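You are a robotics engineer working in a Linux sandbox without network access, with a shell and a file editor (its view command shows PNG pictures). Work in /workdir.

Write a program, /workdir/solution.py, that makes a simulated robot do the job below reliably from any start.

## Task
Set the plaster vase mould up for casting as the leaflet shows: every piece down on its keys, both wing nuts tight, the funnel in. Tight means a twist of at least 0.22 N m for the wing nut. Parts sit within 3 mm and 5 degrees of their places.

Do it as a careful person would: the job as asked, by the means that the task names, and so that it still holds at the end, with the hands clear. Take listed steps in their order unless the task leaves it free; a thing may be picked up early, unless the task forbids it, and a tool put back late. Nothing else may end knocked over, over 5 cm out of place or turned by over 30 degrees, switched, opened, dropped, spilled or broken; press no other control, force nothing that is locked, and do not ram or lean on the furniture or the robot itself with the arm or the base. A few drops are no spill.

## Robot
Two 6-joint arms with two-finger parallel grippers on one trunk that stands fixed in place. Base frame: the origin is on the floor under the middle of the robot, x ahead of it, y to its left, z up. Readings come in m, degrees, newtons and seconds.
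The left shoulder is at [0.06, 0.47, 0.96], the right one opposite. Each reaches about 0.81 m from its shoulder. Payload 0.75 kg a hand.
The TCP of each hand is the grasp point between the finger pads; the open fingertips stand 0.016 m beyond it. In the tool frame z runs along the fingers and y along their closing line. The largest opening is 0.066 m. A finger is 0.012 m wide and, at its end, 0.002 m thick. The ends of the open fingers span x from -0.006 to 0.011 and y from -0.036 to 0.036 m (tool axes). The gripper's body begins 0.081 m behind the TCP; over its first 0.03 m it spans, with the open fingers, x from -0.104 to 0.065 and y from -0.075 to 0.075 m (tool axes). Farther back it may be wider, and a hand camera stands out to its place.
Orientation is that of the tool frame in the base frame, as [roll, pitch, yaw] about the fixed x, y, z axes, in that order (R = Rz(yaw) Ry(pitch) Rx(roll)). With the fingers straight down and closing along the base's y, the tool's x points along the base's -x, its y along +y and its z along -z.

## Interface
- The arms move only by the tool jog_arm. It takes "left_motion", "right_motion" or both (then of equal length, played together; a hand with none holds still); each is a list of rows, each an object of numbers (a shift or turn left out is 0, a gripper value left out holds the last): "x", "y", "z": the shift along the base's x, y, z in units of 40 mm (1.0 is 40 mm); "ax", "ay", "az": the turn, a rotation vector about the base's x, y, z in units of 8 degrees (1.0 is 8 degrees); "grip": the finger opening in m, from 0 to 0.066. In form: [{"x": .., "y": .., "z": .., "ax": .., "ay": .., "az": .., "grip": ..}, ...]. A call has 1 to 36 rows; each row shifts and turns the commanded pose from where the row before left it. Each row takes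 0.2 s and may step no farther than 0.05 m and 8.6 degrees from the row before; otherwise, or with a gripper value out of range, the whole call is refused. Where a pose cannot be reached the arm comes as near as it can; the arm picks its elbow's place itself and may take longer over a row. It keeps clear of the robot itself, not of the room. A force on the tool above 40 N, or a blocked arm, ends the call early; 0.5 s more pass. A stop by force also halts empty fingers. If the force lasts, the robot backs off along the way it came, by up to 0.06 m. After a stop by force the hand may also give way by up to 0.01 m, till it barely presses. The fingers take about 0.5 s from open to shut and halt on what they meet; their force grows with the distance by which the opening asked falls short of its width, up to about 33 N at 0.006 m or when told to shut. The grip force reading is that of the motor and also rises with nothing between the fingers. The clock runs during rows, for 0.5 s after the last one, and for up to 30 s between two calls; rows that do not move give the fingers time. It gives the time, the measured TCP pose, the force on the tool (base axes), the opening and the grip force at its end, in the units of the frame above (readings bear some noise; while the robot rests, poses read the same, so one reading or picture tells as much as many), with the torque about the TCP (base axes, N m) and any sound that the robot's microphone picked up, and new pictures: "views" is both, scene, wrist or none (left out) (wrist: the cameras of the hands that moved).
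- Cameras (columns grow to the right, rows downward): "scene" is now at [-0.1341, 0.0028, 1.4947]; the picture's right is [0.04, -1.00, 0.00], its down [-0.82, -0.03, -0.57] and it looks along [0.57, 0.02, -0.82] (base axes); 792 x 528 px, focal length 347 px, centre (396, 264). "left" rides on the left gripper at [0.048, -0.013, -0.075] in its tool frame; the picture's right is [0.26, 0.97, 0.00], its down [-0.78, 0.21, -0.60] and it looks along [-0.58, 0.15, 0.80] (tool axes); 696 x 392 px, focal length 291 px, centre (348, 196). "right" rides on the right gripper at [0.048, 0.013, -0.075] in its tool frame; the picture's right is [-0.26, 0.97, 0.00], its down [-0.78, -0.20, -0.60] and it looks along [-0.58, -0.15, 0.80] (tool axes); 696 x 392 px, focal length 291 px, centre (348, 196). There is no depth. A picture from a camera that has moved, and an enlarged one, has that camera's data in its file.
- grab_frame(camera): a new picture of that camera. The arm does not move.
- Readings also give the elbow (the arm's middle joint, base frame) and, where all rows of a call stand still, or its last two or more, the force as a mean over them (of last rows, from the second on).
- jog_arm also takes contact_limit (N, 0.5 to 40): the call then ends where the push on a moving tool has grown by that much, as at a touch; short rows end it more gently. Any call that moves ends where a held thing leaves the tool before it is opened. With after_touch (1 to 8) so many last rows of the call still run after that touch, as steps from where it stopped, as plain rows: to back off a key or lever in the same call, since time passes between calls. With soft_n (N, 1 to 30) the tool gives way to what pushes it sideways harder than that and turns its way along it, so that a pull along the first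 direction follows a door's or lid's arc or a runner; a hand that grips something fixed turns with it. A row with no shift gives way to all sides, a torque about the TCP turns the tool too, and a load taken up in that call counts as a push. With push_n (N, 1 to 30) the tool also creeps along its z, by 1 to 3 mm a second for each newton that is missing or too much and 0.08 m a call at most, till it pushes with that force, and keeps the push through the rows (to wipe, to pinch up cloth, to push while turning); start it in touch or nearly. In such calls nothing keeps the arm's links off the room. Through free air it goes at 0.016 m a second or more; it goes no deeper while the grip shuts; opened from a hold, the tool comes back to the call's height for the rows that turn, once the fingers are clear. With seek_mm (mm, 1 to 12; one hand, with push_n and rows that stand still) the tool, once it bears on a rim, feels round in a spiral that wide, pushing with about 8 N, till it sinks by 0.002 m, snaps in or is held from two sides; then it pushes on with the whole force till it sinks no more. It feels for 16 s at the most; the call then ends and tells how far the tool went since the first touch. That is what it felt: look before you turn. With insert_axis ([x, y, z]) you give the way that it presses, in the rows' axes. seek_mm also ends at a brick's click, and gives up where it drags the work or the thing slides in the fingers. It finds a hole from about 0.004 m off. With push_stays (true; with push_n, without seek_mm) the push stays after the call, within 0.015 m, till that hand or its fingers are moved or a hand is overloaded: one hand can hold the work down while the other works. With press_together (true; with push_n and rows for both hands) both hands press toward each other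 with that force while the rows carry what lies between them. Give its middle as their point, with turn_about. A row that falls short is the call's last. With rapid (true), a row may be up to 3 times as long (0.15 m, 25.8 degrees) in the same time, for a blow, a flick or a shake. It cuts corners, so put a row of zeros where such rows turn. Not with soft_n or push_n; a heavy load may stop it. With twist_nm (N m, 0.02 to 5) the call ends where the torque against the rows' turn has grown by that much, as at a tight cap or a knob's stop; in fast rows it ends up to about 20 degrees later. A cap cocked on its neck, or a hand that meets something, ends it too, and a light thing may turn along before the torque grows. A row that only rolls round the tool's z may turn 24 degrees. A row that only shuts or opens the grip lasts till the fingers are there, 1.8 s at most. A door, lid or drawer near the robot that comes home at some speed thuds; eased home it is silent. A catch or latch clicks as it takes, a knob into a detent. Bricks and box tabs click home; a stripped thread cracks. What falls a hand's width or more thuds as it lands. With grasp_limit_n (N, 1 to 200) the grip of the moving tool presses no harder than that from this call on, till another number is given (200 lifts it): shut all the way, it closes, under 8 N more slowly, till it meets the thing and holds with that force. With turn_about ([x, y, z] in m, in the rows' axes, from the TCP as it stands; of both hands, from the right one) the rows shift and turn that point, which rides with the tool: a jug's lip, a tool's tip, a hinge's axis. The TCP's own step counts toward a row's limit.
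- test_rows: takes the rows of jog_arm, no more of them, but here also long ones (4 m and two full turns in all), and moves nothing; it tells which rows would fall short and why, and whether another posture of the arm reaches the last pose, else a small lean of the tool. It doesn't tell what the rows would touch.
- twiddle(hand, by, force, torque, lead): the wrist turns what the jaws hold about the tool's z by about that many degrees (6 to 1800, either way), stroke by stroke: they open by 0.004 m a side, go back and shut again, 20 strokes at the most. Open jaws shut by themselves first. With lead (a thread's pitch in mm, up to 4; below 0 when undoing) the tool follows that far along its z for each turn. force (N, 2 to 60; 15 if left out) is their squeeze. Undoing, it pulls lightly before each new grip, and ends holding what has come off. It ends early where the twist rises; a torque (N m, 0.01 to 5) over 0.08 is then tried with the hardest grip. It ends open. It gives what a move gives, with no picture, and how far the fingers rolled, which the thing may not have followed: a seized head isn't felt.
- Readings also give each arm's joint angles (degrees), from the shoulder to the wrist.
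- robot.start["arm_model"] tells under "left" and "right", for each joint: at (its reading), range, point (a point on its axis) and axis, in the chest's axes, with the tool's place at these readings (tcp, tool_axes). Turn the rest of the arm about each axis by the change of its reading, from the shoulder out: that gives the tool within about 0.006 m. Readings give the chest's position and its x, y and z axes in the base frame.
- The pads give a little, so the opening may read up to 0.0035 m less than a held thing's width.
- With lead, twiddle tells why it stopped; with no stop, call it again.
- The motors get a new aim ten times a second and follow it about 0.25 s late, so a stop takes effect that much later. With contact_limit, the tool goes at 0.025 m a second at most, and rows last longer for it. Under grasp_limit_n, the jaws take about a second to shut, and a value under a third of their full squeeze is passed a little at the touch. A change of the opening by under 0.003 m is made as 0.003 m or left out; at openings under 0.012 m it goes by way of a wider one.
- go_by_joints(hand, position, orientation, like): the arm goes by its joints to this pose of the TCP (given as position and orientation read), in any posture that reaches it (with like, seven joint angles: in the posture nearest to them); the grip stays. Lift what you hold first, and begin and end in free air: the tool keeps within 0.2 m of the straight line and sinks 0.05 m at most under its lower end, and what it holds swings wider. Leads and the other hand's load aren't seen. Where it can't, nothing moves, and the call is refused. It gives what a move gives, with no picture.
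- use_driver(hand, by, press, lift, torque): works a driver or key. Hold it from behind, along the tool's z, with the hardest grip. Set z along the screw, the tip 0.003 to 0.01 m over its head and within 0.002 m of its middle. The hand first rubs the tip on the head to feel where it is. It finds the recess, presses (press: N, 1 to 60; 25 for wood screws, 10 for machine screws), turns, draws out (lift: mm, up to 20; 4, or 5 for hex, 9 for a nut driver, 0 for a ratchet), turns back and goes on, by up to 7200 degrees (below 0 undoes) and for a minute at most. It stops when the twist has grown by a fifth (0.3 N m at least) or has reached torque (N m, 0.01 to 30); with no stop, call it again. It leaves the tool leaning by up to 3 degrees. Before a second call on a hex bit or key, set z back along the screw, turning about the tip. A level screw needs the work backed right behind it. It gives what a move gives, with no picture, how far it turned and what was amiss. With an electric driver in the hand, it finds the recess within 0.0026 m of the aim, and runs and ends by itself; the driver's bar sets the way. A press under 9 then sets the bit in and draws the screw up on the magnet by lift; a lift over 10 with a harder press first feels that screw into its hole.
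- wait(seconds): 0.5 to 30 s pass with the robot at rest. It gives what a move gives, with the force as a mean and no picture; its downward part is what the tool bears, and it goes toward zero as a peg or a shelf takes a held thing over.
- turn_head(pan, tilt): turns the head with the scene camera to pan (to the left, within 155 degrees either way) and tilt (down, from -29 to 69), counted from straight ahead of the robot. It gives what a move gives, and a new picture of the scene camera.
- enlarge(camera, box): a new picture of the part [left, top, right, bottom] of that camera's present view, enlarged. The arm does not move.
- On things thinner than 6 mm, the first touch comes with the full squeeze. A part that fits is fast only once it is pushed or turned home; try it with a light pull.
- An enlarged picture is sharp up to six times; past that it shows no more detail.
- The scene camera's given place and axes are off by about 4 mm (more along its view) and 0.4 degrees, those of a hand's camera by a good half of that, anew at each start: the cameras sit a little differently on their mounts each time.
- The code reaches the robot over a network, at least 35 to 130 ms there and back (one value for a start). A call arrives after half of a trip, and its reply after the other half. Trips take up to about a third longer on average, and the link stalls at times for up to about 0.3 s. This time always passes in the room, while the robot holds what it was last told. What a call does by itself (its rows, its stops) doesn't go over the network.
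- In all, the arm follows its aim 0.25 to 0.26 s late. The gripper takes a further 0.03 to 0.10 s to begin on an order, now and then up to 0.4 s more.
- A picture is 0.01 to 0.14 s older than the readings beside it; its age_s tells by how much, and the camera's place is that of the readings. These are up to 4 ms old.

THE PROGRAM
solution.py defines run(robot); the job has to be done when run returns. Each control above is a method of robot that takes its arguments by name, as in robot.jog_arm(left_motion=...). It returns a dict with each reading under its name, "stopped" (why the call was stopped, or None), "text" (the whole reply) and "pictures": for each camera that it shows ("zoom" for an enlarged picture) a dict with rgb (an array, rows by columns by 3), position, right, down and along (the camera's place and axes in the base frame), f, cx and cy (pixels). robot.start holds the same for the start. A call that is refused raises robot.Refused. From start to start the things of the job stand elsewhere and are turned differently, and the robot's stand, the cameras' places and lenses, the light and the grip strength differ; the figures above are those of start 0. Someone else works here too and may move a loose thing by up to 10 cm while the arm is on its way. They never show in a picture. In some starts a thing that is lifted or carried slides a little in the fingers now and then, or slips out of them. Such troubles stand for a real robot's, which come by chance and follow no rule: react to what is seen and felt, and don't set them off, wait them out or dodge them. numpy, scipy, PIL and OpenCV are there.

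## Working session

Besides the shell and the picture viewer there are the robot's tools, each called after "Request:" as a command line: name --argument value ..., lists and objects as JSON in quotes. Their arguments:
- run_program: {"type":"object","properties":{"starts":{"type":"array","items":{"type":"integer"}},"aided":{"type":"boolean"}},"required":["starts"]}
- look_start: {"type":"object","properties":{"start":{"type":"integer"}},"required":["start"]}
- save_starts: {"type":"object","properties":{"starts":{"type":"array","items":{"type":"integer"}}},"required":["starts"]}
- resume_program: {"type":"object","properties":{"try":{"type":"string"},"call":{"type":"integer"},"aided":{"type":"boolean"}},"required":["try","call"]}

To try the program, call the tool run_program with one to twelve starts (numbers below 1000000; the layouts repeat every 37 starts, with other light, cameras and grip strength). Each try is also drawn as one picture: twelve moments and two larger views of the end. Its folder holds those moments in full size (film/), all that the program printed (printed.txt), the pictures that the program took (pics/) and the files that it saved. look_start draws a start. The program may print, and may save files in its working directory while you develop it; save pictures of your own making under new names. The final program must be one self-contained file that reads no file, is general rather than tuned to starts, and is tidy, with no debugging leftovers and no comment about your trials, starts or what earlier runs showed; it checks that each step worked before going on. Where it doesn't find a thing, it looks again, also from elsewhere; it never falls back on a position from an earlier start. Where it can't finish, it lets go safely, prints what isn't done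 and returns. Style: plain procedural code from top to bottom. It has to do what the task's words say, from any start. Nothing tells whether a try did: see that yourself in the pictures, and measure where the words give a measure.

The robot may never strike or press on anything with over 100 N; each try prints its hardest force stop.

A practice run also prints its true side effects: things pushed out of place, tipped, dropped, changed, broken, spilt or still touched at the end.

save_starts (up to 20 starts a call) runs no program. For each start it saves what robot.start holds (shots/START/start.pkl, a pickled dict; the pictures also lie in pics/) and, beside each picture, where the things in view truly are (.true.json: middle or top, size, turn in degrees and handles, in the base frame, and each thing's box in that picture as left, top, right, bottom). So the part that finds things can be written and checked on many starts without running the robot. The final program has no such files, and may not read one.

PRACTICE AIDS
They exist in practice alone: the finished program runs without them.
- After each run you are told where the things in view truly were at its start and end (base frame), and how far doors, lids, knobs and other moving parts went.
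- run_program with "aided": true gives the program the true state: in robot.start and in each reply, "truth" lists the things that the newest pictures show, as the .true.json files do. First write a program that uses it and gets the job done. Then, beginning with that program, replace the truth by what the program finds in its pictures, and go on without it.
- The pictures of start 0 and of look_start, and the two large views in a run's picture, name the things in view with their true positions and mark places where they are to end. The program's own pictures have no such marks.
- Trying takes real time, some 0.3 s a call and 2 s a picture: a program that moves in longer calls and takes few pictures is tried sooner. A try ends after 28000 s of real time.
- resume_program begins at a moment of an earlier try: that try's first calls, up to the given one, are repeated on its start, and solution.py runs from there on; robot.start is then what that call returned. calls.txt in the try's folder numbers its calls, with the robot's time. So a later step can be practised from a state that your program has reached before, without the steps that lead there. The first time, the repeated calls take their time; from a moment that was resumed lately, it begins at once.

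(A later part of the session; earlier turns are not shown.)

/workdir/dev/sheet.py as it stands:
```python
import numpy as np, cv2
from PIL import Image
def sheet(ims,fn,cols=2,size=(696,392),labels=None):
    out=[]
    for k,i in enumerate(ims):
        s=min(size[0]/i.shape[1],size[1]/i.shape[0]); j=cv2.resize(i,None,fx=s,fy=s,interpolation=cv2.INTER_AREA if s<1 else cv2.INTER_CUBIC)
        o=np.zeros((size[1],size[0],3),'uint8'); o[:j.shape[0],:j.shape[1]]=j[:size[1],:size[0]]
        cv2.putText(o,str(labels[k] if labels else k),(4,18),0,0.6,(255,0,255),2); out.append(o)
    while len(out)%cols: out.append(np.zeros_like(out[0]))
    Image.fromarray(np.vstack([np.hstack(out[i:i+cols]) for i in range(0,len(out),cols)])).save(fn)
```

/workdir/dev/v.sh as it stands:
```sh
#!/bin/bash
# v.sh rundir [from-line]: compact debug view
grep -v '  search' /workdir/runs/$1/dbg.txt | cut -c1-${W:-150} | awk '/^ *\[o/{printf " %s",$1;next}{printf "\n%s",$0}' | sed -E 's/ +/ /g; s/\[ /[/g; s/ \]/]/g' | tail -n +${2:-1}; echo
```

```bash
cd /workdir/dev; cat p6_look.py p7_handle.py p9_run.py
```

```text
# ---------------------------------------------------------------- looking

def scene_view(job, points):
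    """An enlarged picture of these points from the head."""
    pixels = project(job.whole, job.poses["head"], points)[0]
    middle, span = (pixels.min(axis=0) + pixels.max(axis=0)) / 2, np.ptp(pixels, axis=0)
    frame = np.array(job.whole["rgb"].shape[1::-1])
    reach = frame / 2 * np.clip((span / frame).max(), 1 / 6, 1)
    middle = np.clip(middle, reach, frame - reach)
    reply = job.robot.enlarge(camera="scene", box=np.r_[middle - reach, middle + reach].astype(int).tolist())
    return make_view(reply["pictures"]["zoom"], "head", np.eye(4))


def wrist_picture(job, arm):
    picture = job.robot.grab_frame(camera=arm.name)["pictures"][arm.name]
    arm.read = camera_pose(picture) @ inv(arm.told_mount)
    arm.angles = solve_joints(arm, arm.read, arm.angles)
    return picture


def corners_of(name, T):
    return carry(T, FORMS[name]["corners"])


def mean_share(support):
    shares, counts = np.array(support).reshape(-1, 2).T
    return float(shares @ counts / (counts.sum() + 10))


def lock_on(links, poses, forms, free, mover, reach_mm, spreads=(3.0, 2.0, 1.2, 0.7), sure=1.0):
    """Fits from where the mover is thought to be and, unless that gives a sure share, from where each view
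    suggests. Gives the best share of edges that the views bear out, and the poses that go with it."""
    def fitted(shift):
        trial = poses | {mover: nudged(poses[mover], shift)}
        return mean_share(fit(links, trial, forms, free, spreads)), trial

    results = [fitted(np.zeros(3))]
    for view in {id(view): view for view, _ in links}.values() if results[0][0] < sure else []:
        riding = view["rig"] == mover
        names = [name for seen, name in links if seen is view] if riding else [mover]
        results += [fitted(-shift if riding else shift) for shift in likely_shifts(view, poses, names, forms, reach_mm)]
    return max(results, key=lambda result: result[0])


def find_mount(job, arm):
    """Finds where a hand's camera really sits, from the fingers' edges at two openings."""
    poses, forms, links = {"camera": arm.told_mount}, {}, []
    for opening in (0.025, WIDE):
        set_grip(job, [arm], opening)
        poses[opening], forms[opening] = np.eye(4), gripper(arm.width) | {"solids": []}
        links.insert(0, (make_view(wrist_picture(job, arm), "camera", np.eye(4)), opening))
    free = {"camera": (arm.told_mount, (2.5, 2.5, 2.5, 0.2, 0.2, 0.2))}
    share, poses = lock_on(links, poses, forms, free, "camera", 6, (1.5, 1.0, 0.6, 0.35, 0.2))
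    dbg("mount", arm.name, round(share, 2), *((g * k).round(2) for g, k in zip(gap(poses["camera"], arm.told_mount), (1000, 1))))  # DBG
    show(links[0][0], poses, [WIDE], forms, "mount")  # DBG
    arm.mount = poses["camera"] if share > 0.5 else arm.told_mount


def check_hold(arm, picture):
    """Finds how the held thing sits in the fingers, where it may have slid or swung; tells whether it is there."""
    name, results = arm.held, []
    links, forms = [(make_view(picture, "hand", arm.mount), name)], {"hand": gripper(arm.width), name: FORMS[name]}
    for swing in (0, 12, -12, 24, -24):
        guess = PINCH @ pose(turn=(0, swing, 0)) @ inv(arm.hold @ PINCH)
        results.append(lock_on(links, {"hand": np.eye(4), name: guess}, forms, {name: (guess, (4, 1, 4, 1.5, 6, 1.5))},
                               name, 12, (2.5, 1.5, 0.9, 0.5, 0.3), sure=0.8))
        if results[-1][0] > 0.7:
            break
    share, poses = max(results, key=lambda result: result[0])
    dbg("   hold", round(share, 2), *((g * k).round(1) for g, k in zip(gap(poses[name], inv(arm.hold)), (1000, 1))))  # DBG
    if share > 0.45:
        arm.hold = inv(poses[name])
    return share > 0.45


def sight(job, arm, anchors, again=False):
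    """Finds where the hand truly is against the anchors, and with it what it holds; tells whether it could."""
    picture, rig = wrist_picture(job, arm), arm.held or arm.name
    if arm.held and not check_hold(arm, picture):
        return False
    hold = arm.hold if arm.held else np.eye(4)
    solids = [planes @ inv(hold) for planes in gripper(arm.width)["solids"]]
    forms = FORMS | {rig: FORMS[rig] | {"solids": FORMS[rig]["solids"] + solids} if arm.held else {"solids": solids}}
    poses, view = job.poses | {rig: true_pose(arm) @ inv(hold)}, make_view(picture, rig, hold @ arm.mount)
    free = {rig: (poses[rig], (8, 8, 5, 5, 5, 5))}
    others = [name for name in FORMS if name in poses and name not in anchors + [rig]
              and (name == "board" or near(poses[name], poses[rig], 0.25))]
    main, extra = ([(view, name) for name in names] for names in (anchors, others))
    head = None  # DBG
    if arm.held:
        head = scene_view(job, np.vstack([corners_of(name, poses[name]) for name in anchors[:1] + [rig]]))
        main += [(head, name) for name in anchors + [rig]]
        free |= {"head": (poses["head"], (1.5, 1.5, 1.5, 0.1, 0.1, 0.1))} if anchors else {}
    _, poses = lock_on(main + extra * bool(arm.held), poses, forms, free, rig, 25,
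                       (2.0, 1.2, 0.7) if again else (4.0, 2.8, 2.0, 1.2, 0.7), sure=0.75 if again else 0.88)
    free |= {name: (poses[name], (2, 2, 0.3, 0.2, 0.2, 1)) for name in others}
    support = fit(main + extra, poses, forms, free, (1.5, 1.0, 0.6, 0.4, 0.25))
    error, share = gap(poses[rig] @ hold, arm.read), mean_share(support[:len(main)])
    dbg("   sight", round(share, 2), (error[0] / MM).round(1), error[1].round(1), ' '.join(f"{'H' if v is head else ''}{n}:{s:.2f}/{c}" for (v, n), (s, c) in zip(main + extra, support) if c))  # DBG
    show(view, poses, anchors + others + [rig] * bool(arm.held), forms, "sight", head)  # DBG
    if share < 0.5 or size(error[0]) > 0.035 or size(error[1]) > 14:
        return False
    arm.error = error
    return True


def is_seated(poses, name):
    if name not in poses:
        return False
    off = inv(seat_of(poses, name)) @ poses[name]
    yaw = wrap(yaw_of(off), 1 if kind_of(name) == "nut" else FORMS[name]["period"])
    return size(off[:3, 3]) < 0.0022 and tilt_of(off) < 3 and abs(yaw) < 3


def on_mould(poses, name):
    return name in poses and poses[name][2, 3] > BOARD + 0.008


def check_mould(job, poses):
    """Measures the parts on the base in a close picture; forgets those that aren't there."""
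    names = [name for name in PARTS if on_mould(poses, name)]
    view = scene_view(job, corners_of("base", poses["base"]))
    trial, firm = dict(poses), ["base"] + [name for name in names if name in job.done]
    fit([(view, name) for name in firm], trial, FORMS, {"head": (poses["head"], (4, 4, 4, 0.4, 0.4, 0.4))})
    for name in names:
        if name not in job.done:
            free = {name: (poses[name], (2, 2, 1, 2, 2, 3))}
            share, trial = lock_on([(view, name)], trial, FORMS, free, name, 12, (2.0, 1.2, 0.7, 0.4))
            dbg("  mould", name, round(share, 2), *((g * k).round(1) for g, k in zip(gap(trial[name], seat_of(poses, name)), (1000, 1))))  # DBG
            poses[name] = trial[name]
            if share < 0.45:
                del poses[name], trial[name]
    show(view, trial, ["base"] + [name for name in names if name in trial], FORMS, "mould")  # DBG


def survey(job):
    """Finds all things anew with the head's camera: first where they were, then anywhere."""
    poses, base = job.poses, job.poses.get("base")
    if "board" not in poses:
        board = search([(job.whole, overhead(job.whole, poses, (0.47, 0), (1.0, 1.3), 0.005))], poses, "board")
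        if board is None:
            return
        poses["board"] = board
    tiles = {y: scene_view(job, box((0.25, 0.72), (y - 0.25, y + 0.25), [BOARD])) for y in (0.28, 0, -0.28)}
    loose = [name for name in ["base"] + sorted(PARTS, key=lambda name: -FORMS[name]["dims"][1])
             if not on_mould(poses, name)]
    for name in loose:
        if name in poses:
            share, poses[name] = check_guess(tiles[min(tiles, key=lambda y: abs(y - poses[name][1, 3]))], poses, name, poses[name])
            if share is not None and share < enough(name):
                dbg("  gone", name, round(share, 2))  # DBG
                del poses[name]
    patches = {}
    for name in loose:
        if name not in poses:
            cell = 0.001 if kind_of(name) == "nut" else 0.0018
            if cell not in patches:
                patches[cell] = [(tile, overhead(tile, poses, (0.48, y), (0.5, 0.5), cell)) for y, tile in tiles.items()]
            found = search(patches[cell], poses, name)
            if found is not None:
                poses[name] = found
    if base is None:
        names = [name for name in poses if name in FORMS]
        free = {name: (poses[name], (10, 10, 0.1, 0.05, 0.05, 6)) for name in names}
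        free["head"] = poses["head"], (3, 3, 8, 0.4, 0.4, 0.2)
        fit(list(itertools.product(tiles.values(), names)), poses, FORMS, free, (1.5, 1.0, 0.6, 0.4, 0.3))
    mounted = [name for name in PARTS if on_mould(poses, name)]
    if mounted and "base" in poses:
        poses["base"] = poses["base"] @ flat(0, 0, 0, 180 * (abs(wrap(yaw_of(poses["base"]) - yaw_of(base))) > 90))
        poses.update({name: poses["base"] @ inv(base) @ poses[name] for name in mounted})
        check_mould(job, poses)


# ---------------------------------------------------------------- handling

FINGERTIPS = box([3.5], (-30, 30), [15]) * MM


def body_of(arm):
    return loaded(arm.width, arm.held, arm.hold) if arm.held else gripper(arm.width)


def room_for(job, arm, floor=BOARD):
    return obstacles(job.poses, floor, arm.held)


def travel(job, arm, goal):
    """Takes the tool up, across at the lowest clear height, and down to a true pose."""
    goal, body = as_read(arm, goal), body_of(arm)
    room = room_for(job, arm) if "board" in job.poses else None
    for height in max(arm.read[2, 3], goal[2, 3]) + np.arange(0, 0.3, 0.02):
        up = straight(arm, arm.angles, raised(arm.read, height - arm.read[2, 3]))
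        across = swept(arm, up[-1], posture(arm, in_reach(arm, raised(goal, height - goal[2, 3]))))
        if not room or all(min(clearance(arm, forward(arm, angles)[0], body, room)) > 0.022 for angles in across):
            break
    down = straight(arm, across[-1], goal) if height > goal[2, 3] + 0.001 else []
    return follow(job, [(arm, up + across + down)])


def park(job, arm):
    """Takes a hand out of the head's view, and sets its aim afresh by a move of the joints."""
    if not arm.parked:
        arm.error, home = (np.zeros(3), np.zeros(3)), upright((0.3, 0.45 * arm.side, 1.0), 0)
        if not (travel(job, arm, home) or travel(job, arm, home)):
            return
        turn = Rotation.from_matrix(home[:3, :3]).as_euler("xyz", degrees=True)
        note(job, job.robot.go_by_joints(hand=arm.name, position=home[:3, 3].tolist(), orientation=turn.tolist()))
        arm.aim, arm.bias, arm.way, arm.parked = home, np.zeros(6), np.zeros(6), True


def close_in(job, arm, goal, anchors, hovers, slack):
    """Brings the hand, or what it holds, from a safe height down to hover over a goal, by sight."""
    def tool_at(height):
        return raised(goal @ arm.hold if arm.held else goal, height)

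    def move_to(height):
        return follow(job, [(arm, straight(arm, arm.angles, as_read(arm, tool_at(height))))])

    body, room = body_of(arm), room_for(job, arm)
    entry = next((height for height in hovers[0] + np.arange(0.012, 0.25, 0.005)
                  if min(clearance(arm, tool_at(height), body, room)) > 0.02), 0.25)
    if not (travel(job, arm, tool_at(entry)) and sight(job, arm, anchors)):
        return False
    if arm.held and not workable(job.poses, arm.held, goal, [(0, arm, arm.hold)], 0.001):
        return False
    if not move_to(entry):
        return False
    for height in hovers:
        if not (move_to(height) and sight(job, arm, anchors, again=True)):
            return False
        points = carry(inv(arm.hold), FORMS[arm.held]["face"] * (1, 1, 0)) if arm.held else FINGERTIPS
        if not settle(job, arm, tool_at(height), points, slack):
            return False
    return True


def sink_to(job, arm, level):
    """Lowers the tool through free air to a true height; gives how far above it the tool stays."""
    for _ in range(3):
        if true_pose(arm)[2, 3] - level > 0.0015:
            shift_by(job, arm, (0, 0, level - true_pose(arm)[2, 3]), 0.004)
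    return true_pose(arm)[2, 3] - level


def press_down(job, arm, level, past):
    """Lowers the tool toward a point somewhat past a true height; gives how far above that height it stays."""
    shift_by(job, arm, (0, 0, level - past - true_pose(arm)[2, 3]), 0.004, free=False)
    return true_pose(arm)[2, 3] - level


def relax(job, arm):
    """Takes the strain off the joints, so that the hand stays put when it lets go."""
    arm.way = np.zeros(6)
    follow(job, [(arm, [arm.angles])], free=False)


def back_off(job, arm, height=0.03):
    return shift_by(job, arm, (0, 0, height), 0.008)


def grip(job, arm, name, hold, hover):
    """Shuts the fingers on a thing; tells whether they have it as planned."""
    goal = job.poses[name] @ hold
    set_grip(job, [arm], opening_for(name, hold))
    if not close_in(job, arm, goal, [name], [hover], 0.0012 if kind_of(name) == "nut" else 0.002):
        return False
    short = sink_to(job, arm, goal[2, 3])
    if short < 0.004:
        set_grip(job, [arm], 0.0, grasp_limit_n=14 if name == "funnel" else 200)
    dbg("  grip", name, "short", round(short / MM, 1), "width", arm.width, job.reply[arm.name + "_grasp_force"], (gap(true_pose(arm), goal)[0] / MM).round(1))  # DBG
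    if short < 0.004 and abs(arm.width - (0.007 if name == "base" else width_at(name, hold))) < 0.005:
        return True
    set_grip(job, [arm], opening_for(name, hold))
    back_off(job, arm)
    return False


def pick(job, arm, name, hold):
    """Takes a part up; tells whether it is in the hand."""
    if not grip(job, arm, name, hold, FORMS[name]["dims"][2] - (hold @ PINCH)[2, 3] + 0.013):
        return False
    arm.held, arm.hold = name, hold
    width = arm.width
    return back_off(job, arm) and abs(arm.width - width) < 0.003


def release(job, arm):
    """Opens the fingers on what they hold and draws them up clear of it."""
    name = arm.held
    relax(job, arm)
    job.poses[name], arm.held = true_pose(arm) @ inv(arm.hold), None
    set_grip(job, [arm], opening_for(name, arm.hold))
    back_off(job, arm)


def put_down(job, arm, goal):
    """Stands the held part on the board, feeling for it."""
    name = arm.held
    if not close_in(job, arm, goal, [], [0.015], 0.004):
        return False
    for past in (0.01, 0.018, 0.026):
        short = press_down(job, arm, (goal @ arm.hold)[2, 3], past)
        dbg("  put down short", round(short / MM, 1))  # DBG
        if short + past > 0.0045:
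            break
    release(job, arm)
    job.poses[name] = flat(*job.poses[name][:2, 3], goal[2, 3], yaw_of(job.poses[name]))
    return True


def mould_anchors(job):
    return ["base"] + [name for name in PARTS if name in job.done]


def put_on(job, arm, seat):
    """Lowers the held part on to its keys, or over the rods, or into its hole."""
    name = arm.held
    hover = {"bar": ROD_TOP - SEATS["bar"][1], "funnel": SPOUT}.get(name, KEY_HEIGHT) * MM + 0.006
    beside = kind_of(name) in map(kind_of, job.done)
    goal, hovers = seat @ pose((0.0012 * beside, 0, 0)), [FORMS[name]["dims"][2] + 0.006] * beside + [hover]
    for _ in range(3):
        if not close_in(job, arm, goal, mould_anchors(job), hovers, 0.0012):
            return False
        short = press_down(job, arm, (goal @ arm.hold)[2, 3], 0.005)
        dbg("  put on short", round(short / MM, 1), (gap(true_pose(arm), goal @ arm.hold)[0] / MM).round(1))  # DBG
        sight(job, arm, mould_anchors(job), True)  # DBG
        dbg("  seat miss", *((g * k).round(1) for g, k in zip(gap(true_pose(arm) @ inv(arm.hold), seat), (1000, 1))))  # DBG
        if short < 0.003:
            release(job, arm)
            job.poses[name] = seat
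            return True
        back_off(job, arm, hover)
    return False


def slide_base(job, ways, goal):
    """Draws the base to a goal with a hand on each rod."""
    gripped = [arm for _, arm, hold in ways if grip(job, arm, "base", hold, 0.01)]
    if len(gripped) == 2:
        start, paths = job.poses["base"], []
        shift, turn = gap(goal, start)
        shares = eased(int(max(size(shift) / 0.006, size(turn) / 2)) + 1)
        for arm in gripped:
            hold, path = inv(start) @ true_pose(arm), [arm.angles]
            for share in shares:
                path.append(solve_joints(arm, as_read(arm, nudged(start, share * shift, share * turn) @ hold), path[-1]))
            paths.append((arm, path))
        follow(job, paths, free=False)
        dbg("  slid", [(path[-1] - arm.angles).round(1) for arm, path in paths], [(gap(forward(arm, path[-1])[0], arm.read)[0] / MM).round(1) for arm, path in paths])  # DBG
        job.poses["base"] = goal
    if gripped:
        set_grip(job, gripped, 0.05)
    return len(gripped) == 2


# ---------------------------------------------------------------- the job

def look_around(job):
    for arm in job.arms:
        park(job, arm)
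    survey(job)
    for arm in job.arms:
        if arm.mount is None and "board" in job.poses:
            over = job.poses["board"][:3, 3] + (-0.06, 0.26 * arm.side, 0.16)
            travel(job, arm, upright(over, 0))
            find_mount(job, arm)
            park(job, arm)


def ferry(job, name, target):
    plan = clearing_plan(job.arms, job.poses, name, target)
    if not plan:
        return False
    part, (cost, arm, hold), goal = plan
    dbg("FERRY", part, arm.name, round(cost, 1), goal[:2, 3].round(3), job.reply["time_s"])  # DBG
    return pick(job, arm, part, hold) and put_down(job, arm, goal)


def next_move(job, name):
    """Does the next thing toward seating this part; tells whether it went as planned."""
    poses, arms = job.poses, job.arms
    if not job.done:
        target = poses["base"] if base_margin(arms, poses, poses["base"]) > -0.003 else base_target(arms, poses)
        blocker = first_to_clear(arms, poses, target)
        if blocker:
            return ferry(job, blocker, target)
        if target is not poses["base"]:
            plan = rod_plan(arms, poses, target)
            dbg("SLIDE", target[:2, 3].round(3), round(yaw_of(target)), job.reply["time_s"])  # DBG
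            return bool(plan) and slide_base(job, *plan)
    plan = best_plan(poses, name, poses[name], seating_plans(arms, poses, name))
    if not plan:
        return ferry(job, name, poses["base"])
    (cost, arm, hold), seat = plan
    dbg("SEAT", name, arm.name, round(cost, 1), job.reply["time_s"])  # DBG
    return pick(job, arm, name, hold) and put_on(job, arm, seat)


class Counted:  # DBG
    def __init__(self, robot): self.robot, self.calls, self.start, self.Refused = robot, 0, robot.start, robot.Refused  # DBG
    def __getattr__(self, name):  # DBG
        def call(**k): self.calls += 1; return getattr(self.robot, name)(**k)  # DBG
        return call  # DBG
def checkpoint(job, tag):  # DBG
    import pickle  # DBG
    pickle.dump({k: v for k, v in vars(job).items() if k != "robot"} | {"calls": job.robot.calls}, open(f"state_{job.robot.calls}.pkl", "wb")); dbg("CALL", job.robot.calls, tag, job.reply["time_s"])  # DBG
RESUME = None  # DBG
STOP = "nut1"  # DBG


def begin(robot):
    job = SimpleNamespace(robot=robot, arms=[new_arm(robot.start, hand) for hand in ("left", "right")],
                          poses={}, done=set())
    note(job, robot.start)
    for arm in job.arms:
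        park(job, arm)
    picture = robot.turn_head(pan=0, tilt=52)["pictures"]["scene"]
    job.whole, job.poses["head"] = make_view(picture, "head", np.eye(4)), camera_pose(picture)
    return job


def run(robot):
    robot = Counted(robot)  # DBG
    if RESUME: import pickle; job = SimpleNamespace(robot=robot, **pickle.load(open(RESUME, "rb"))); robot.calls = job.calls  # DBG
    else:  # DBG
     job = begin(robot)  # DBG
    for _ in range(20):
        look_around(job)
        job.done |= {name for name in PARTS if is_seated(job.poses, name)}
        name = next(name for name in PARTS if name not in job.done)
        checkpoint(job, name)  # DBG
        if name == STOP or not next_move(job, name):
            break
    print("stopped at", name, job.reply["time_s"])
```

```bash
cd /workdir; ls runs | tail -20; ls runs/013_start10 | head -20; ls runs/013_start10/film; cd dev; ./v.sh 013_start10 | tail -50; cat tools.py | head -60
```

```text
006_start0
006_start1
006_start10
006_start11
006_start2
006_start3
006_start4
006_start5
006_start6
006_start7
006_start8
006_start9
007_start0
008_start0
009_start10
010_start10
011_start10
012_start10
013_start1
013_start10
calls.txt
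dbg.txt
film
film.png
moves.txt
o001_mount.jpg
o002_mount.jpg
o003_sight.jpg
o004_sight.jpg
o005_sight.jpg
o006_sight.jpg
o007_sight.jpg
o008_sight.jpg
o009_sight.jpg
o010_sight.jpg
o011_sight.jpg
o012_sight.jpg
o013_sight.jpg
o014_sight.jpg
o015_sight.jpg
00_0s.png
01_26s.png
02_61s.png
03_85s.png
04_125s.png
05_167s.png
06_208s.png
07_263s.png
08_329s.png
09_423s.png
10_530s.png
11_625s.png
 hold 0.95 [0. -0.1 -0.] [0.1 0.1 -0.]
 sight 0.83 [2.6 -1.7 2.4] [-0.7 1.4 -3.3] base:0.91/82 blue1:0.70/10 pink1:0.49/45 Hbase:0.92/656 Hfoot:0.75/134 Hblue1:0.43/157 Hblue2:0.54/69 [o051]
 settle 2.3 [-1.6 -0.9 1.3] [0. -0.3 -1.1]
 settle 1.5 [-1.2 -0.1 -0.6] [0.2 0.5 -0.1]
 settle 0.7 [0.2 0.5 -0.] [0.1 0.1 0.2]
 hold 0.86 [0. -0. 0.] [0.1 -0. -0.]
 sight 0.88 [2.8 -1.5 1.9] [-0.1 1.3 -2.7] base:0.99/100 pink1:0.91/47 Hbase:0.92/656 Hfoot:0.75/134 Hblue1:0.60/107 Hblue2:0.54/69 Hpink1:0.99/2 [o052]
 settle 0.9 [0.1 -0.3 0.9] [-0.6 0.1 -0.5]
 put on short -1.0 [-0.6 -0.3 -1.]
 hold 0.79 [-0.1 0. -0.] [-0. -0.2 -0.]
 sight 0.88 [3. -1.3 1.6] [-0.2 1.3 -2.6] base:1.00/84 pink1:0.98/49 Hbase:0.91/653 Hfoot:0.73/134 Hblue1:0.67/91 Hblue2:0.54/69 Hpink1:0.98/235 [o053]
 seat miss [0.2 1.5 -1.2] [0.6 -0.2 0.6]
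 mould pink2 0.94 [0.3 0.8 -1.9] [-0.2 0.2 -0.2] [o054]
CALL 300 top 530.0
SEAT top right 1.1 530.0
 sight 0.95 [2.2 -6. 1.2] [0.9 2. -0.9] top:1.00/190 funnel:0.93/74 board:1.00/456 [o055]
 sight 0.95 [2.7 -6.3 1.] [0.8 2. -1.] top:1.00/186 funnel:0.93/68 board:1.00/453 [o056]
 settle 0.9 [0.7 -0.4 0.7] [0.2 -0.2 0.2]
 grip top short -0.6 width 0.0554 21.1 [-1.8 0.6 -1.1]
 hold 0.94 [0.5 -0.2 -0.7] [0.2 -0.4 -0.2]
 sight 0.87 [4.6 -10.8 0.7] [-0.9 1.9 -0.3] Hbase:0.89/597 Hfoot:0.62/134 Hblue1:0.69/93 Hblue2:0.57/69 Hpink1:0.96/235 Hpink2:0.98/209 Htop:1. [o057]
 hold 0.95 [-0. -0. 0.1] [0. 0. 0.]
 sight 0.81 [5.5 -10.6 -0.1] [-1. 1.9 -0.6] base:0.92/53 Hbase:0.84/655 Hfoot:0.68/134 Hblue1:0.42/93 Hblue2:0.55/69 Hpink1:0.98/99 Hpink2:0.96 [o058]
 settle 1.7 [1.1 -0.6 5.6] [0.2 -0.4 0.4]
 settle 0.4 [-0.2 0.2 -4.4] [-0.2 0.3 0.]
 put on short 0.4 [0.5 0.7 0.4]
 hold 0.95 [0.1 0. -0.1] [-0.1 0.5 -0.]
 sight 0.8 [5.2 -10.6 -0.2] [-1. 1.9 -0.7] base:0.88/57 Hbase:0.84/656 Hfoot:0.75/134 Hblue1:0.32/93 Hblue2:0.52/69 Hpink1:0.96/107 Hpink2:0.72 [o059]
 seat miss [-0.6 1.3 0.6] [-0.2 -0.2 -0.2]
 mould top 0.97 [-1.4 1. 0.] [0. 0.3 0.2] [o060]
CALL 329 bar 577.9
SEAT bar right 1.1 577.9
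 sight 0.96 [3.2 -7.1 1.2] [0.2 1.9 -1.] bar:1.00/248 foot:0.93/160 blue2:0.78/83 pink1:0.21/94 nut2:0.94/253 base:0.92/296 board:0.96/441 [o061]
 sight 0.96 [3.6 -7.2 0.8] [0.1 1.9 -1.1] bar:1.00/244 foot:0.97/160 blue2:0.79/91 pink1:0.20/60 nut2:0.92/253 base:0.94/275 board:0.94/398 [o062]
 settle 2.2 [2.1 0.1 2.6] [0.4 -0.3 -0.3]
 settle 1.8 [0.2 1.8 0.7] [-0. -0. 0.1]
 grip bar short -1.0 width 0.0353 21.0 [-1. -2.3 -1.1]
 hold 0.96 [-1.2 -0.2 -0.2] [0.1 -0.1 0.]
 sight 0.85 [5.7 -11. 0.4] [-1. 1.9 -0.1] base:1.00/40 top:1.00/28 Hbase:0.83/605 Hfoot:0.66/134 Hblue1:0.56/93 Hblue2:0.55/69 Hpink1:0.83/98 [o063]
 hold 0.95 [-0. 0. 0.1] [-0.1 -0. 0.]
 sight 0.84 [5.9 -11.2 0.1] [-1. 2. -0.2] base:0.95/38 top:1.00/25 Hbase:0.81/578 Hfoot:0.71/134 Hblue1:0.47/93 Hblue2:0.51/69 Hpink1:0.84/98 [o064]
 settle 2.1 [0.3 -1.8 -0.3] [-0.2 -0.4 0.2]
 settle 2.1 [0.4 1.7 2.9] [0.4 0.2 -0.3]
 settle 1.1 [-0.5 -0.1 -3.5] [-0.7 0.3 0.3]
 put on short 13.6 [1.8 6. 13.6]
 hold 0.96 [-3.4 0. -13.7] [-1.3 2.7 0.3]
 sight 0.83 [5.8 -11.2 -0.] [-1.1 1.9 -0.4] base:0.97/33 top:1.00/22 Hbase:0.84/559 Hfoot:0.69/134 Hblue1:0.47/93 Hblue2:0.51/69 Hpink1:0.85/98 [o065]
 seat miss [1. 5.7 27.9] [-0.1 0.2 -0.4]
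 hold 0.96 [-0. 0. -0.2] [-0.2 -0.3 0.1]
 sight 0.83 [5.8 -10.9 -0.1] [-1. 1.9 -0.2] base:0.91/33 top:1.00/26 Hbase:0.82/592 Hfoot:0.65/134 Hblue1:0.57/93 Hblue2:0.52/69 Hpink1:0.72/98 [o066]
import sys,json,pickle,glob,time
sys.path.insert(0,'/workdir/dev')
from sheet import sheet
from PIL import Image
for _f in sorted(glob.glob('/workdir/dev/p[0-9]_*.py')): exec(compile(open(_f).read(),_f,'exec'))
np.set_printoptions(precision=4,suppress=True,linewidth=170)
def loadpic(path):
    c=json.load(open(path+'.json')); c['rgb']=np.array(Image.open(path+'.png').convert('RGB')); return c
def overlay(view,poses,names,forms,scale=1):
    im=cv2.resize(view['rgb'],None,fx=scale,fy=scale,interpolation=cv2.INTER_CUBIC).clip(0,255).astype('uint8')
    for n in names:
        own,px,nr,d=visible_edges(view,poses,n,forms)
        for p in px: cv2.circle(im,tuple(((p+.5)*scale*16-8).astype(int)),12,(255,0,0),-1,cv2.LINE_AA,4)
    return im
def tpose(t):
    return flat(t['centre'][0],t['centre'][1],t['foot_top_z'][0],t['yaw'])
KIND={'mould clamp base':'base','white mould foot':'foot','blue mould half':'blue','pink mould half':'pink','yellow mould top':'top','wooden clamp bar':'bar','green slip funnel':'funnel','wing nut':'nut','mould ware board':'board'}
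def truth(things):
    P={}
    for t in things:
        k=KIND.get(t['name'])
        if k is None: continue
        if k in('blue','pink','nut'): k+='2' if k+'1' in P else '1'
        P[k]=tpose(t)
    return P
def start_truth(s): return truth(json.load(open(f'/workdir/shots/{s%37}/pics/000_scene.true.json'))['things'])
def read_pose(r,h):
    T=np.eye(4); T[:3,:3]=Rotation.from_euler('xyz',r[h+'_orientation'],degrees=True).as_matrix(); T[:3,3]=r[h+'_position']; return T
def plan_view(P,title='',extra=()):
    im=np.full((330,620,3),255,'uint8'); px=lambda p:(int(310-p[1]*600),int(330-(p[0]-.18)*600))
    for n,T in list(P.items())+list(extra):
        k=n.rstrip('12*')
        if k not in SHAPES: continue
        d=SHAPES[k]['dims']/2
        c=carry(T,np.array([[1,1,0],[1,-1,0],[-1,-1,0],[-1,1,0]])*d)
        col=(255,0,0) if n.endswith('*') else {'blue':(0,0,255),'pink':(255,0,255),'top':(200,200,0),'funnel':(0,160,0),'bar':(140,70,0),'board':(255,170,0)}.get(k,(0,0,0))
        cv2.polylines(im,[np.array([px(p) for p in c])],True,col,1,cv2.LINE_AA)
        if k in('blue','pink'):
            c=carry(T,[[0,0,0],[.028,0,0]]); cv2.line(im,px(c[0]),px(c[1]),(255,0,0))
        if k=='board': cv2.circle(im,px(carry(T,[.2,0,0])),9,col)
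    for y in(.47,-.47): cv2.circle(im,px((.06,y)),int(.59*600),(180,180,180))
    cv2.putText(im,title,(5,15),0,.5,(0,0,0)); return im
def grid(ims,cols,path):
    h=max(i.shape[0] for i in ims); w=max(i.shape[1] for i in ims)
    out=np.zeros((h*((len(ims)+cols-1)//cols),w*cols,3),'uint8')
    for k,i in enumerate(ims): out[k//cols*h:k//cols*h+i.shape[0],k%cols*w:k%cols*w+i.shape[1]]=i
    Image.fromarray(out).save(path)
def dbg(*a): DBG.append(' '.join(str(x) for x in a))
```

View /workdir/runs/013_start10/o064_sight.jpg

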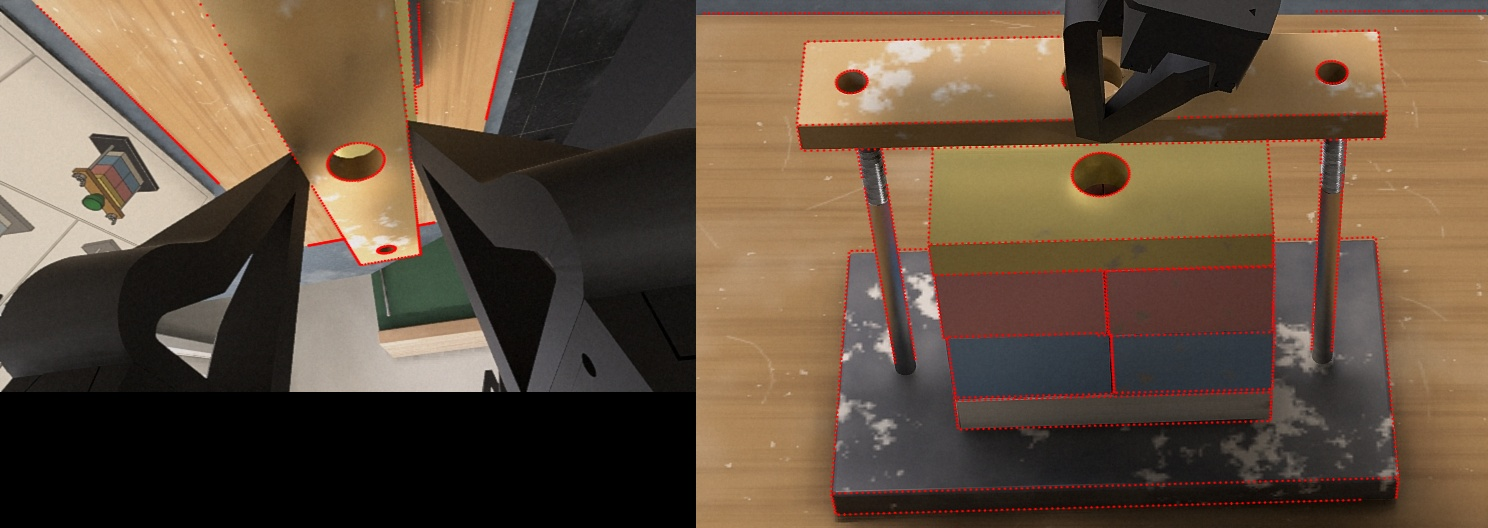

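View /workdir/runs/013_start10/o065_sight.jpg

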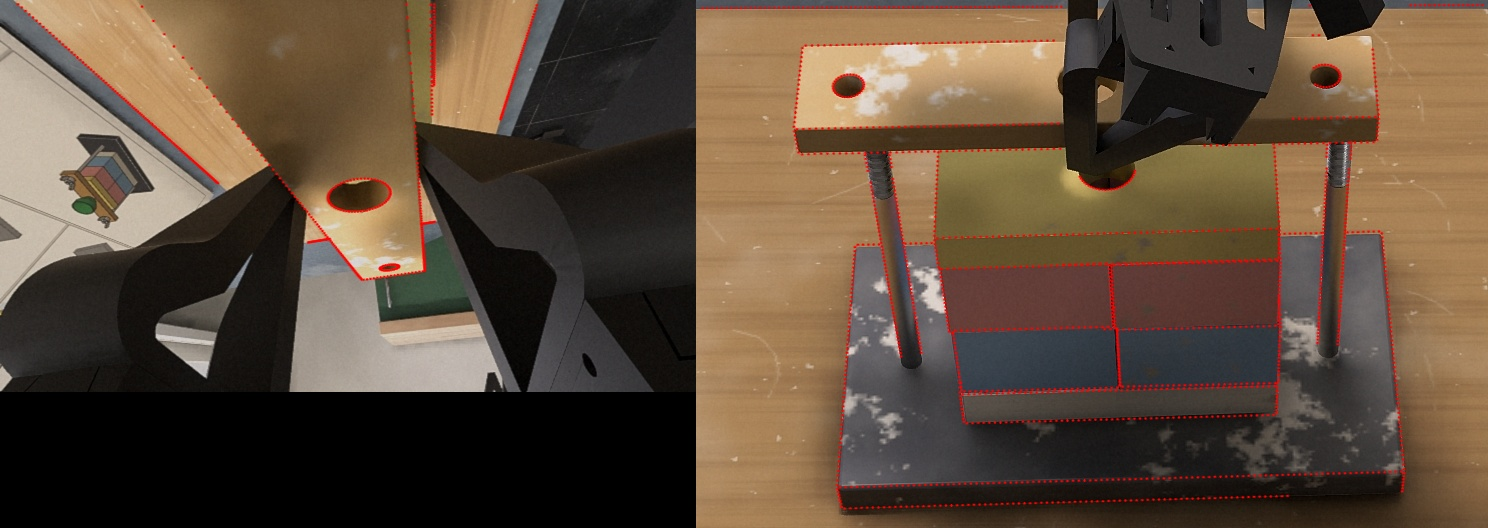

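```bash
cd /workdir; tail -14 runs/013_start10/moves.txt | cut -c1-260; tail -5 runs/013_start10/calls.txt | cut -c1-200
```

```text
588.9 r 1 n38 want [ 32.1   41.59  -7.31  28.9  -43.46 -80.54] miss [-0.17 -0.98 -0.27  0.01 -0.1   0.05] way [ 1  1  1  1 -1 -1] bias [0. 0. 0. 0. 0. 0.] mm [-4.8 -1.9 -8.1] F [0.7, 0.3, 1.9]
590.8 r 1 n4 want [ 1.41 -1.08  0.26 -1.04 -2.46  0.59] miss [-0.08  0.06 -0.2   0.44  0.06 -0.61] way [ 1 -1  1 -1 -1  1] bias [-0.09 -0.78 -0.13  0.01 -0.05  0.02] mm [-1.  -1.1 -0.7] F [3.5, 3.0, -1.3]
592.3 r 1 n4 want [-0.08  2.52  0.16  2.68 -2.41 -3.23] miss [-0.12 -0.29 -0.08  0.33 -0.   -0.04] way [ 1  1  1  1 -1 -1] bias [-0.13 -0.75 -0.24  0.24 -0.02 -0.39] mm [-1.6 -0.8 -2.6] F [1.2, 0.5, 1.5]
595.4 r 1 n10 want [-0.25 -0.33  0.02  0.47 -0.13 -0.36] miss [ 0.2   0.04 -0.29 -0.27  0.13  0.41] way [ 1  1  1  1 -1 -1] bias [-0.19 -0.89 -0.28  0.41 -0.02 -0.41] mm [-0.2 -1.8 -0.7] F [0.4, 0.7, 1.7]
597.3 r 1 n6 want [ 0.    2.39  0.16  2.43 -2.17 -2.77] miss [-0.01 -0.06 -0.16 -0.07  0.04  0.21] way [ 1  1  1  1 -1 -1] bias [-0.09 -0.87 -0.42  0.27  0.05 -0.2 ] mm [-1.  -0.7 -1. ] F [1.2, 0.2, 1.1]
600.6 r 1 n6 want [-0.   -4.49 -0.43 -4.41  4.22  5.07] miss [ 0.03 -0.   -0.01 -0.18 -0.39 -0.11] way [ 1 -1 -1 -1  1  1] bias [-0.09 -0.91 -0.5   0.24  0.07 -0.09] mm [-1.3 -0.2 -0.1] F [0.2, 0.4, -3.6]
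606.5 r 1 n26 want [ 14.51  26.17 -77.58 -17.3   44.97  34.9 ] miss [ 0.04  0.01 -0.79 -0.14  0.16  0.12] way [ 1  1 -1 -1  1  1] bias [-0.08 -0.91 -0.5   0.15 -0.13 -0.15] mm [-1.1 -1.4 -4.5] F [-5.2, -7.7, -1.9]
608.6 r 1 n3 want [ 0.18 -0.88  1.23  0.17 -1.86  0.77] miss [ 0.01 -0.42  0.12 -0.16  0.13  0.29] way [ 1 -1  1  1 -1  1] bias [-0.06 -0.9  -1.09  0.08 -0.05 -0.08] mm [ 0.1  0.8 -3.5] F [4.9, 7.8, -0.3]
610.2 r 1 n4 want [ 0.01 -0.53  3.58  0.04 -3.14 -0.43] miss [ 0.01 -0.43  0.77 -0.1  -0.36 -0.14] way [ 1 -1  1  1 -1 -1] bias [-0.05 -1.12 -1.03  0.    0.02  0.06] mm [ 0.4  1.1 -0. ] F [6.4, 8.6, -0.2]
613.5 r 1 n10 want [-0.02 -0.49  0.93 -0.31 -0.47 -0.31] miss [-0.02  0.17 -0.77  0.28  0.28  0.37] way [ 1  1  1 -1 -1 -1] bias [-0.05 -1.35 -0.46 -0.05 -0.16 -0.  ] mm [-0.4 -1.7 -2.9] F [-1.4, -3.4, -0.3]
616.4 r 1 n10 want [-0.02  0.17 -0.77  0.28  0.28  0.37] miss [ 0.07  0.71 -0.83 -0.17  0.85 -0.02] way [ 1  1  1  1 -1 -1] bias [-0.06 -1.26 -1.03  0.09 -0.02  0.18] mm [0.5 0.1 3.5] F [0.4, 0.5, 1.5]
619.7 r 0 n13 want [ 0.    1.    6.28  0.65 -7.11 -1.71] miss [-0.11  0.93  1.31 -0.4  -0.11 -0.12] way [ 1  1  1  1 -1 -1] bias [-0.02 -0.75 -1.66  0.    0.63  0.17] mm [ 1.3  5.9 18.6] F [2.2, 2.2, 11.1]
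622.6 r 1 n7 want [-0.   -0.49 -5.6  -0.58  5.93  1.5 ] miss [-0.39 -0.48  1.15  0.4  -1.05 -0.46] way [ 1 -1 -1 -1  1  1] bias [-0.02 -0.75 -1.66  0.    0.63  0.17] mm [-2.8  1.8  0.6] F [1.7, 1.6, -2.3]
625.1 r 1 n9 want [-0.69 -2.16  6.36  0.9  -4.52 -2.07] miss [ 0.26 -0.42 -0.62 -0.45  0.73  0.46] way [-1  1  1  1 -1 -1] bias [-0.22 -1.03 -0.71  0.2  -0.23 -0.09] mm [ 1.5 -0.8 -7.4] F [2.4, 3.7, 0.2]
352 619.9 s enlarge
353 622.6 s jog_arm
354 625.1 s jog_arm
355 625.2 s grab_frame
356 625.3 s enlarge
```

```bash
cd /workdir; ls runs/013_start1/pics | tail -12; du -sh runs; df -h /workdir | tail -1; cd dev; ./v.sh 013_start1 | tail -14; cat /workdir/runs/013_start1/pics/$(ls /workdir/runs/013_start1/pics | grep zoom | grep json | tail -1) | head -c 600
```

```text
060_zoom.json
060_zoom.png
061_zoom.json
061_zoom.png
067_right.json
067_right.png
070_right.json
070_right.png
080_right.json
080_right.png
081_zoom.json
081_zoom.png
848M	runs
/dev/vda        252G  2.3G   79G   3% /
 sight 0.88 [0.2 -6. 1.7] [-1.5 0.5 -0.7] Hbar:0.90/344 top:1.00/12 nut1:0.92/229 nut2:0.98/47 board:1.00/116 [o005]
 hold 0.95 [0.1 0.1 -0.2] [-0.3 0.1 0.]
 sight 0.93 [0.2 -5.7 1.6] [-1.4 0.4 -0.7] Hbar:0.96/331 nut1:0.88/182 nut2:1.00/38 board:1.00/92 [o006]
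 settle 1.2 [0.8 -0.6 -1.1] [-0.3 -0.2 0.1]
 put down short -3.2
CALL 49 foot 96.0
FERRY nut2 right 0.1 [0.344 0.026] 96.0
 sight 0.83 [-3.5 -3.3 -4.3] [-4.9 -8.8 0.4] nut2:0.87/215 top:0.20/330 bar:0.54/227 nut1:0.49/80 base:0.60/45 board:0.35/263 [o007]
 sight 0.8 [-1.9 -3.8 3.5] [-0.6 0.2 0.] nut2:0.83/271 top:0.99/151 bar:1.00/289 nut1:1.00/24 base:0.30/54 board:0.29/238 [o008]
 settle 1.4 [-1.2 1.8 -5.1] [-4. -9.3 0.5]
 settle 0.9 [0.7 0.3 1.2] [0.1 -0.1 0.1]
 grip nut2 short -1.0 width 0.017 22.3 [-0.9 0.9 -0.9]
 hold 0.94 [0. -0.4 -2.9] [0.1 -0.1 0.4]
 sight 0.0 [-0.5 -6.7 4.3] [-1.7 0.1 -1.1] foot:0.86/196 base:0.90/105 board:1.00/22 [o009]
{"position": [-0.1311, -0.0, 1.4986], "right": [-0.001, -1.0, 0.0], "down": [-0.7874, 0.0008, -0.6164], "along": [0.6164, -0.0006, -0.7874], "f": 2072.8, "cx": 468.0, "cy": 126.0, "age_s": 0.045}
```

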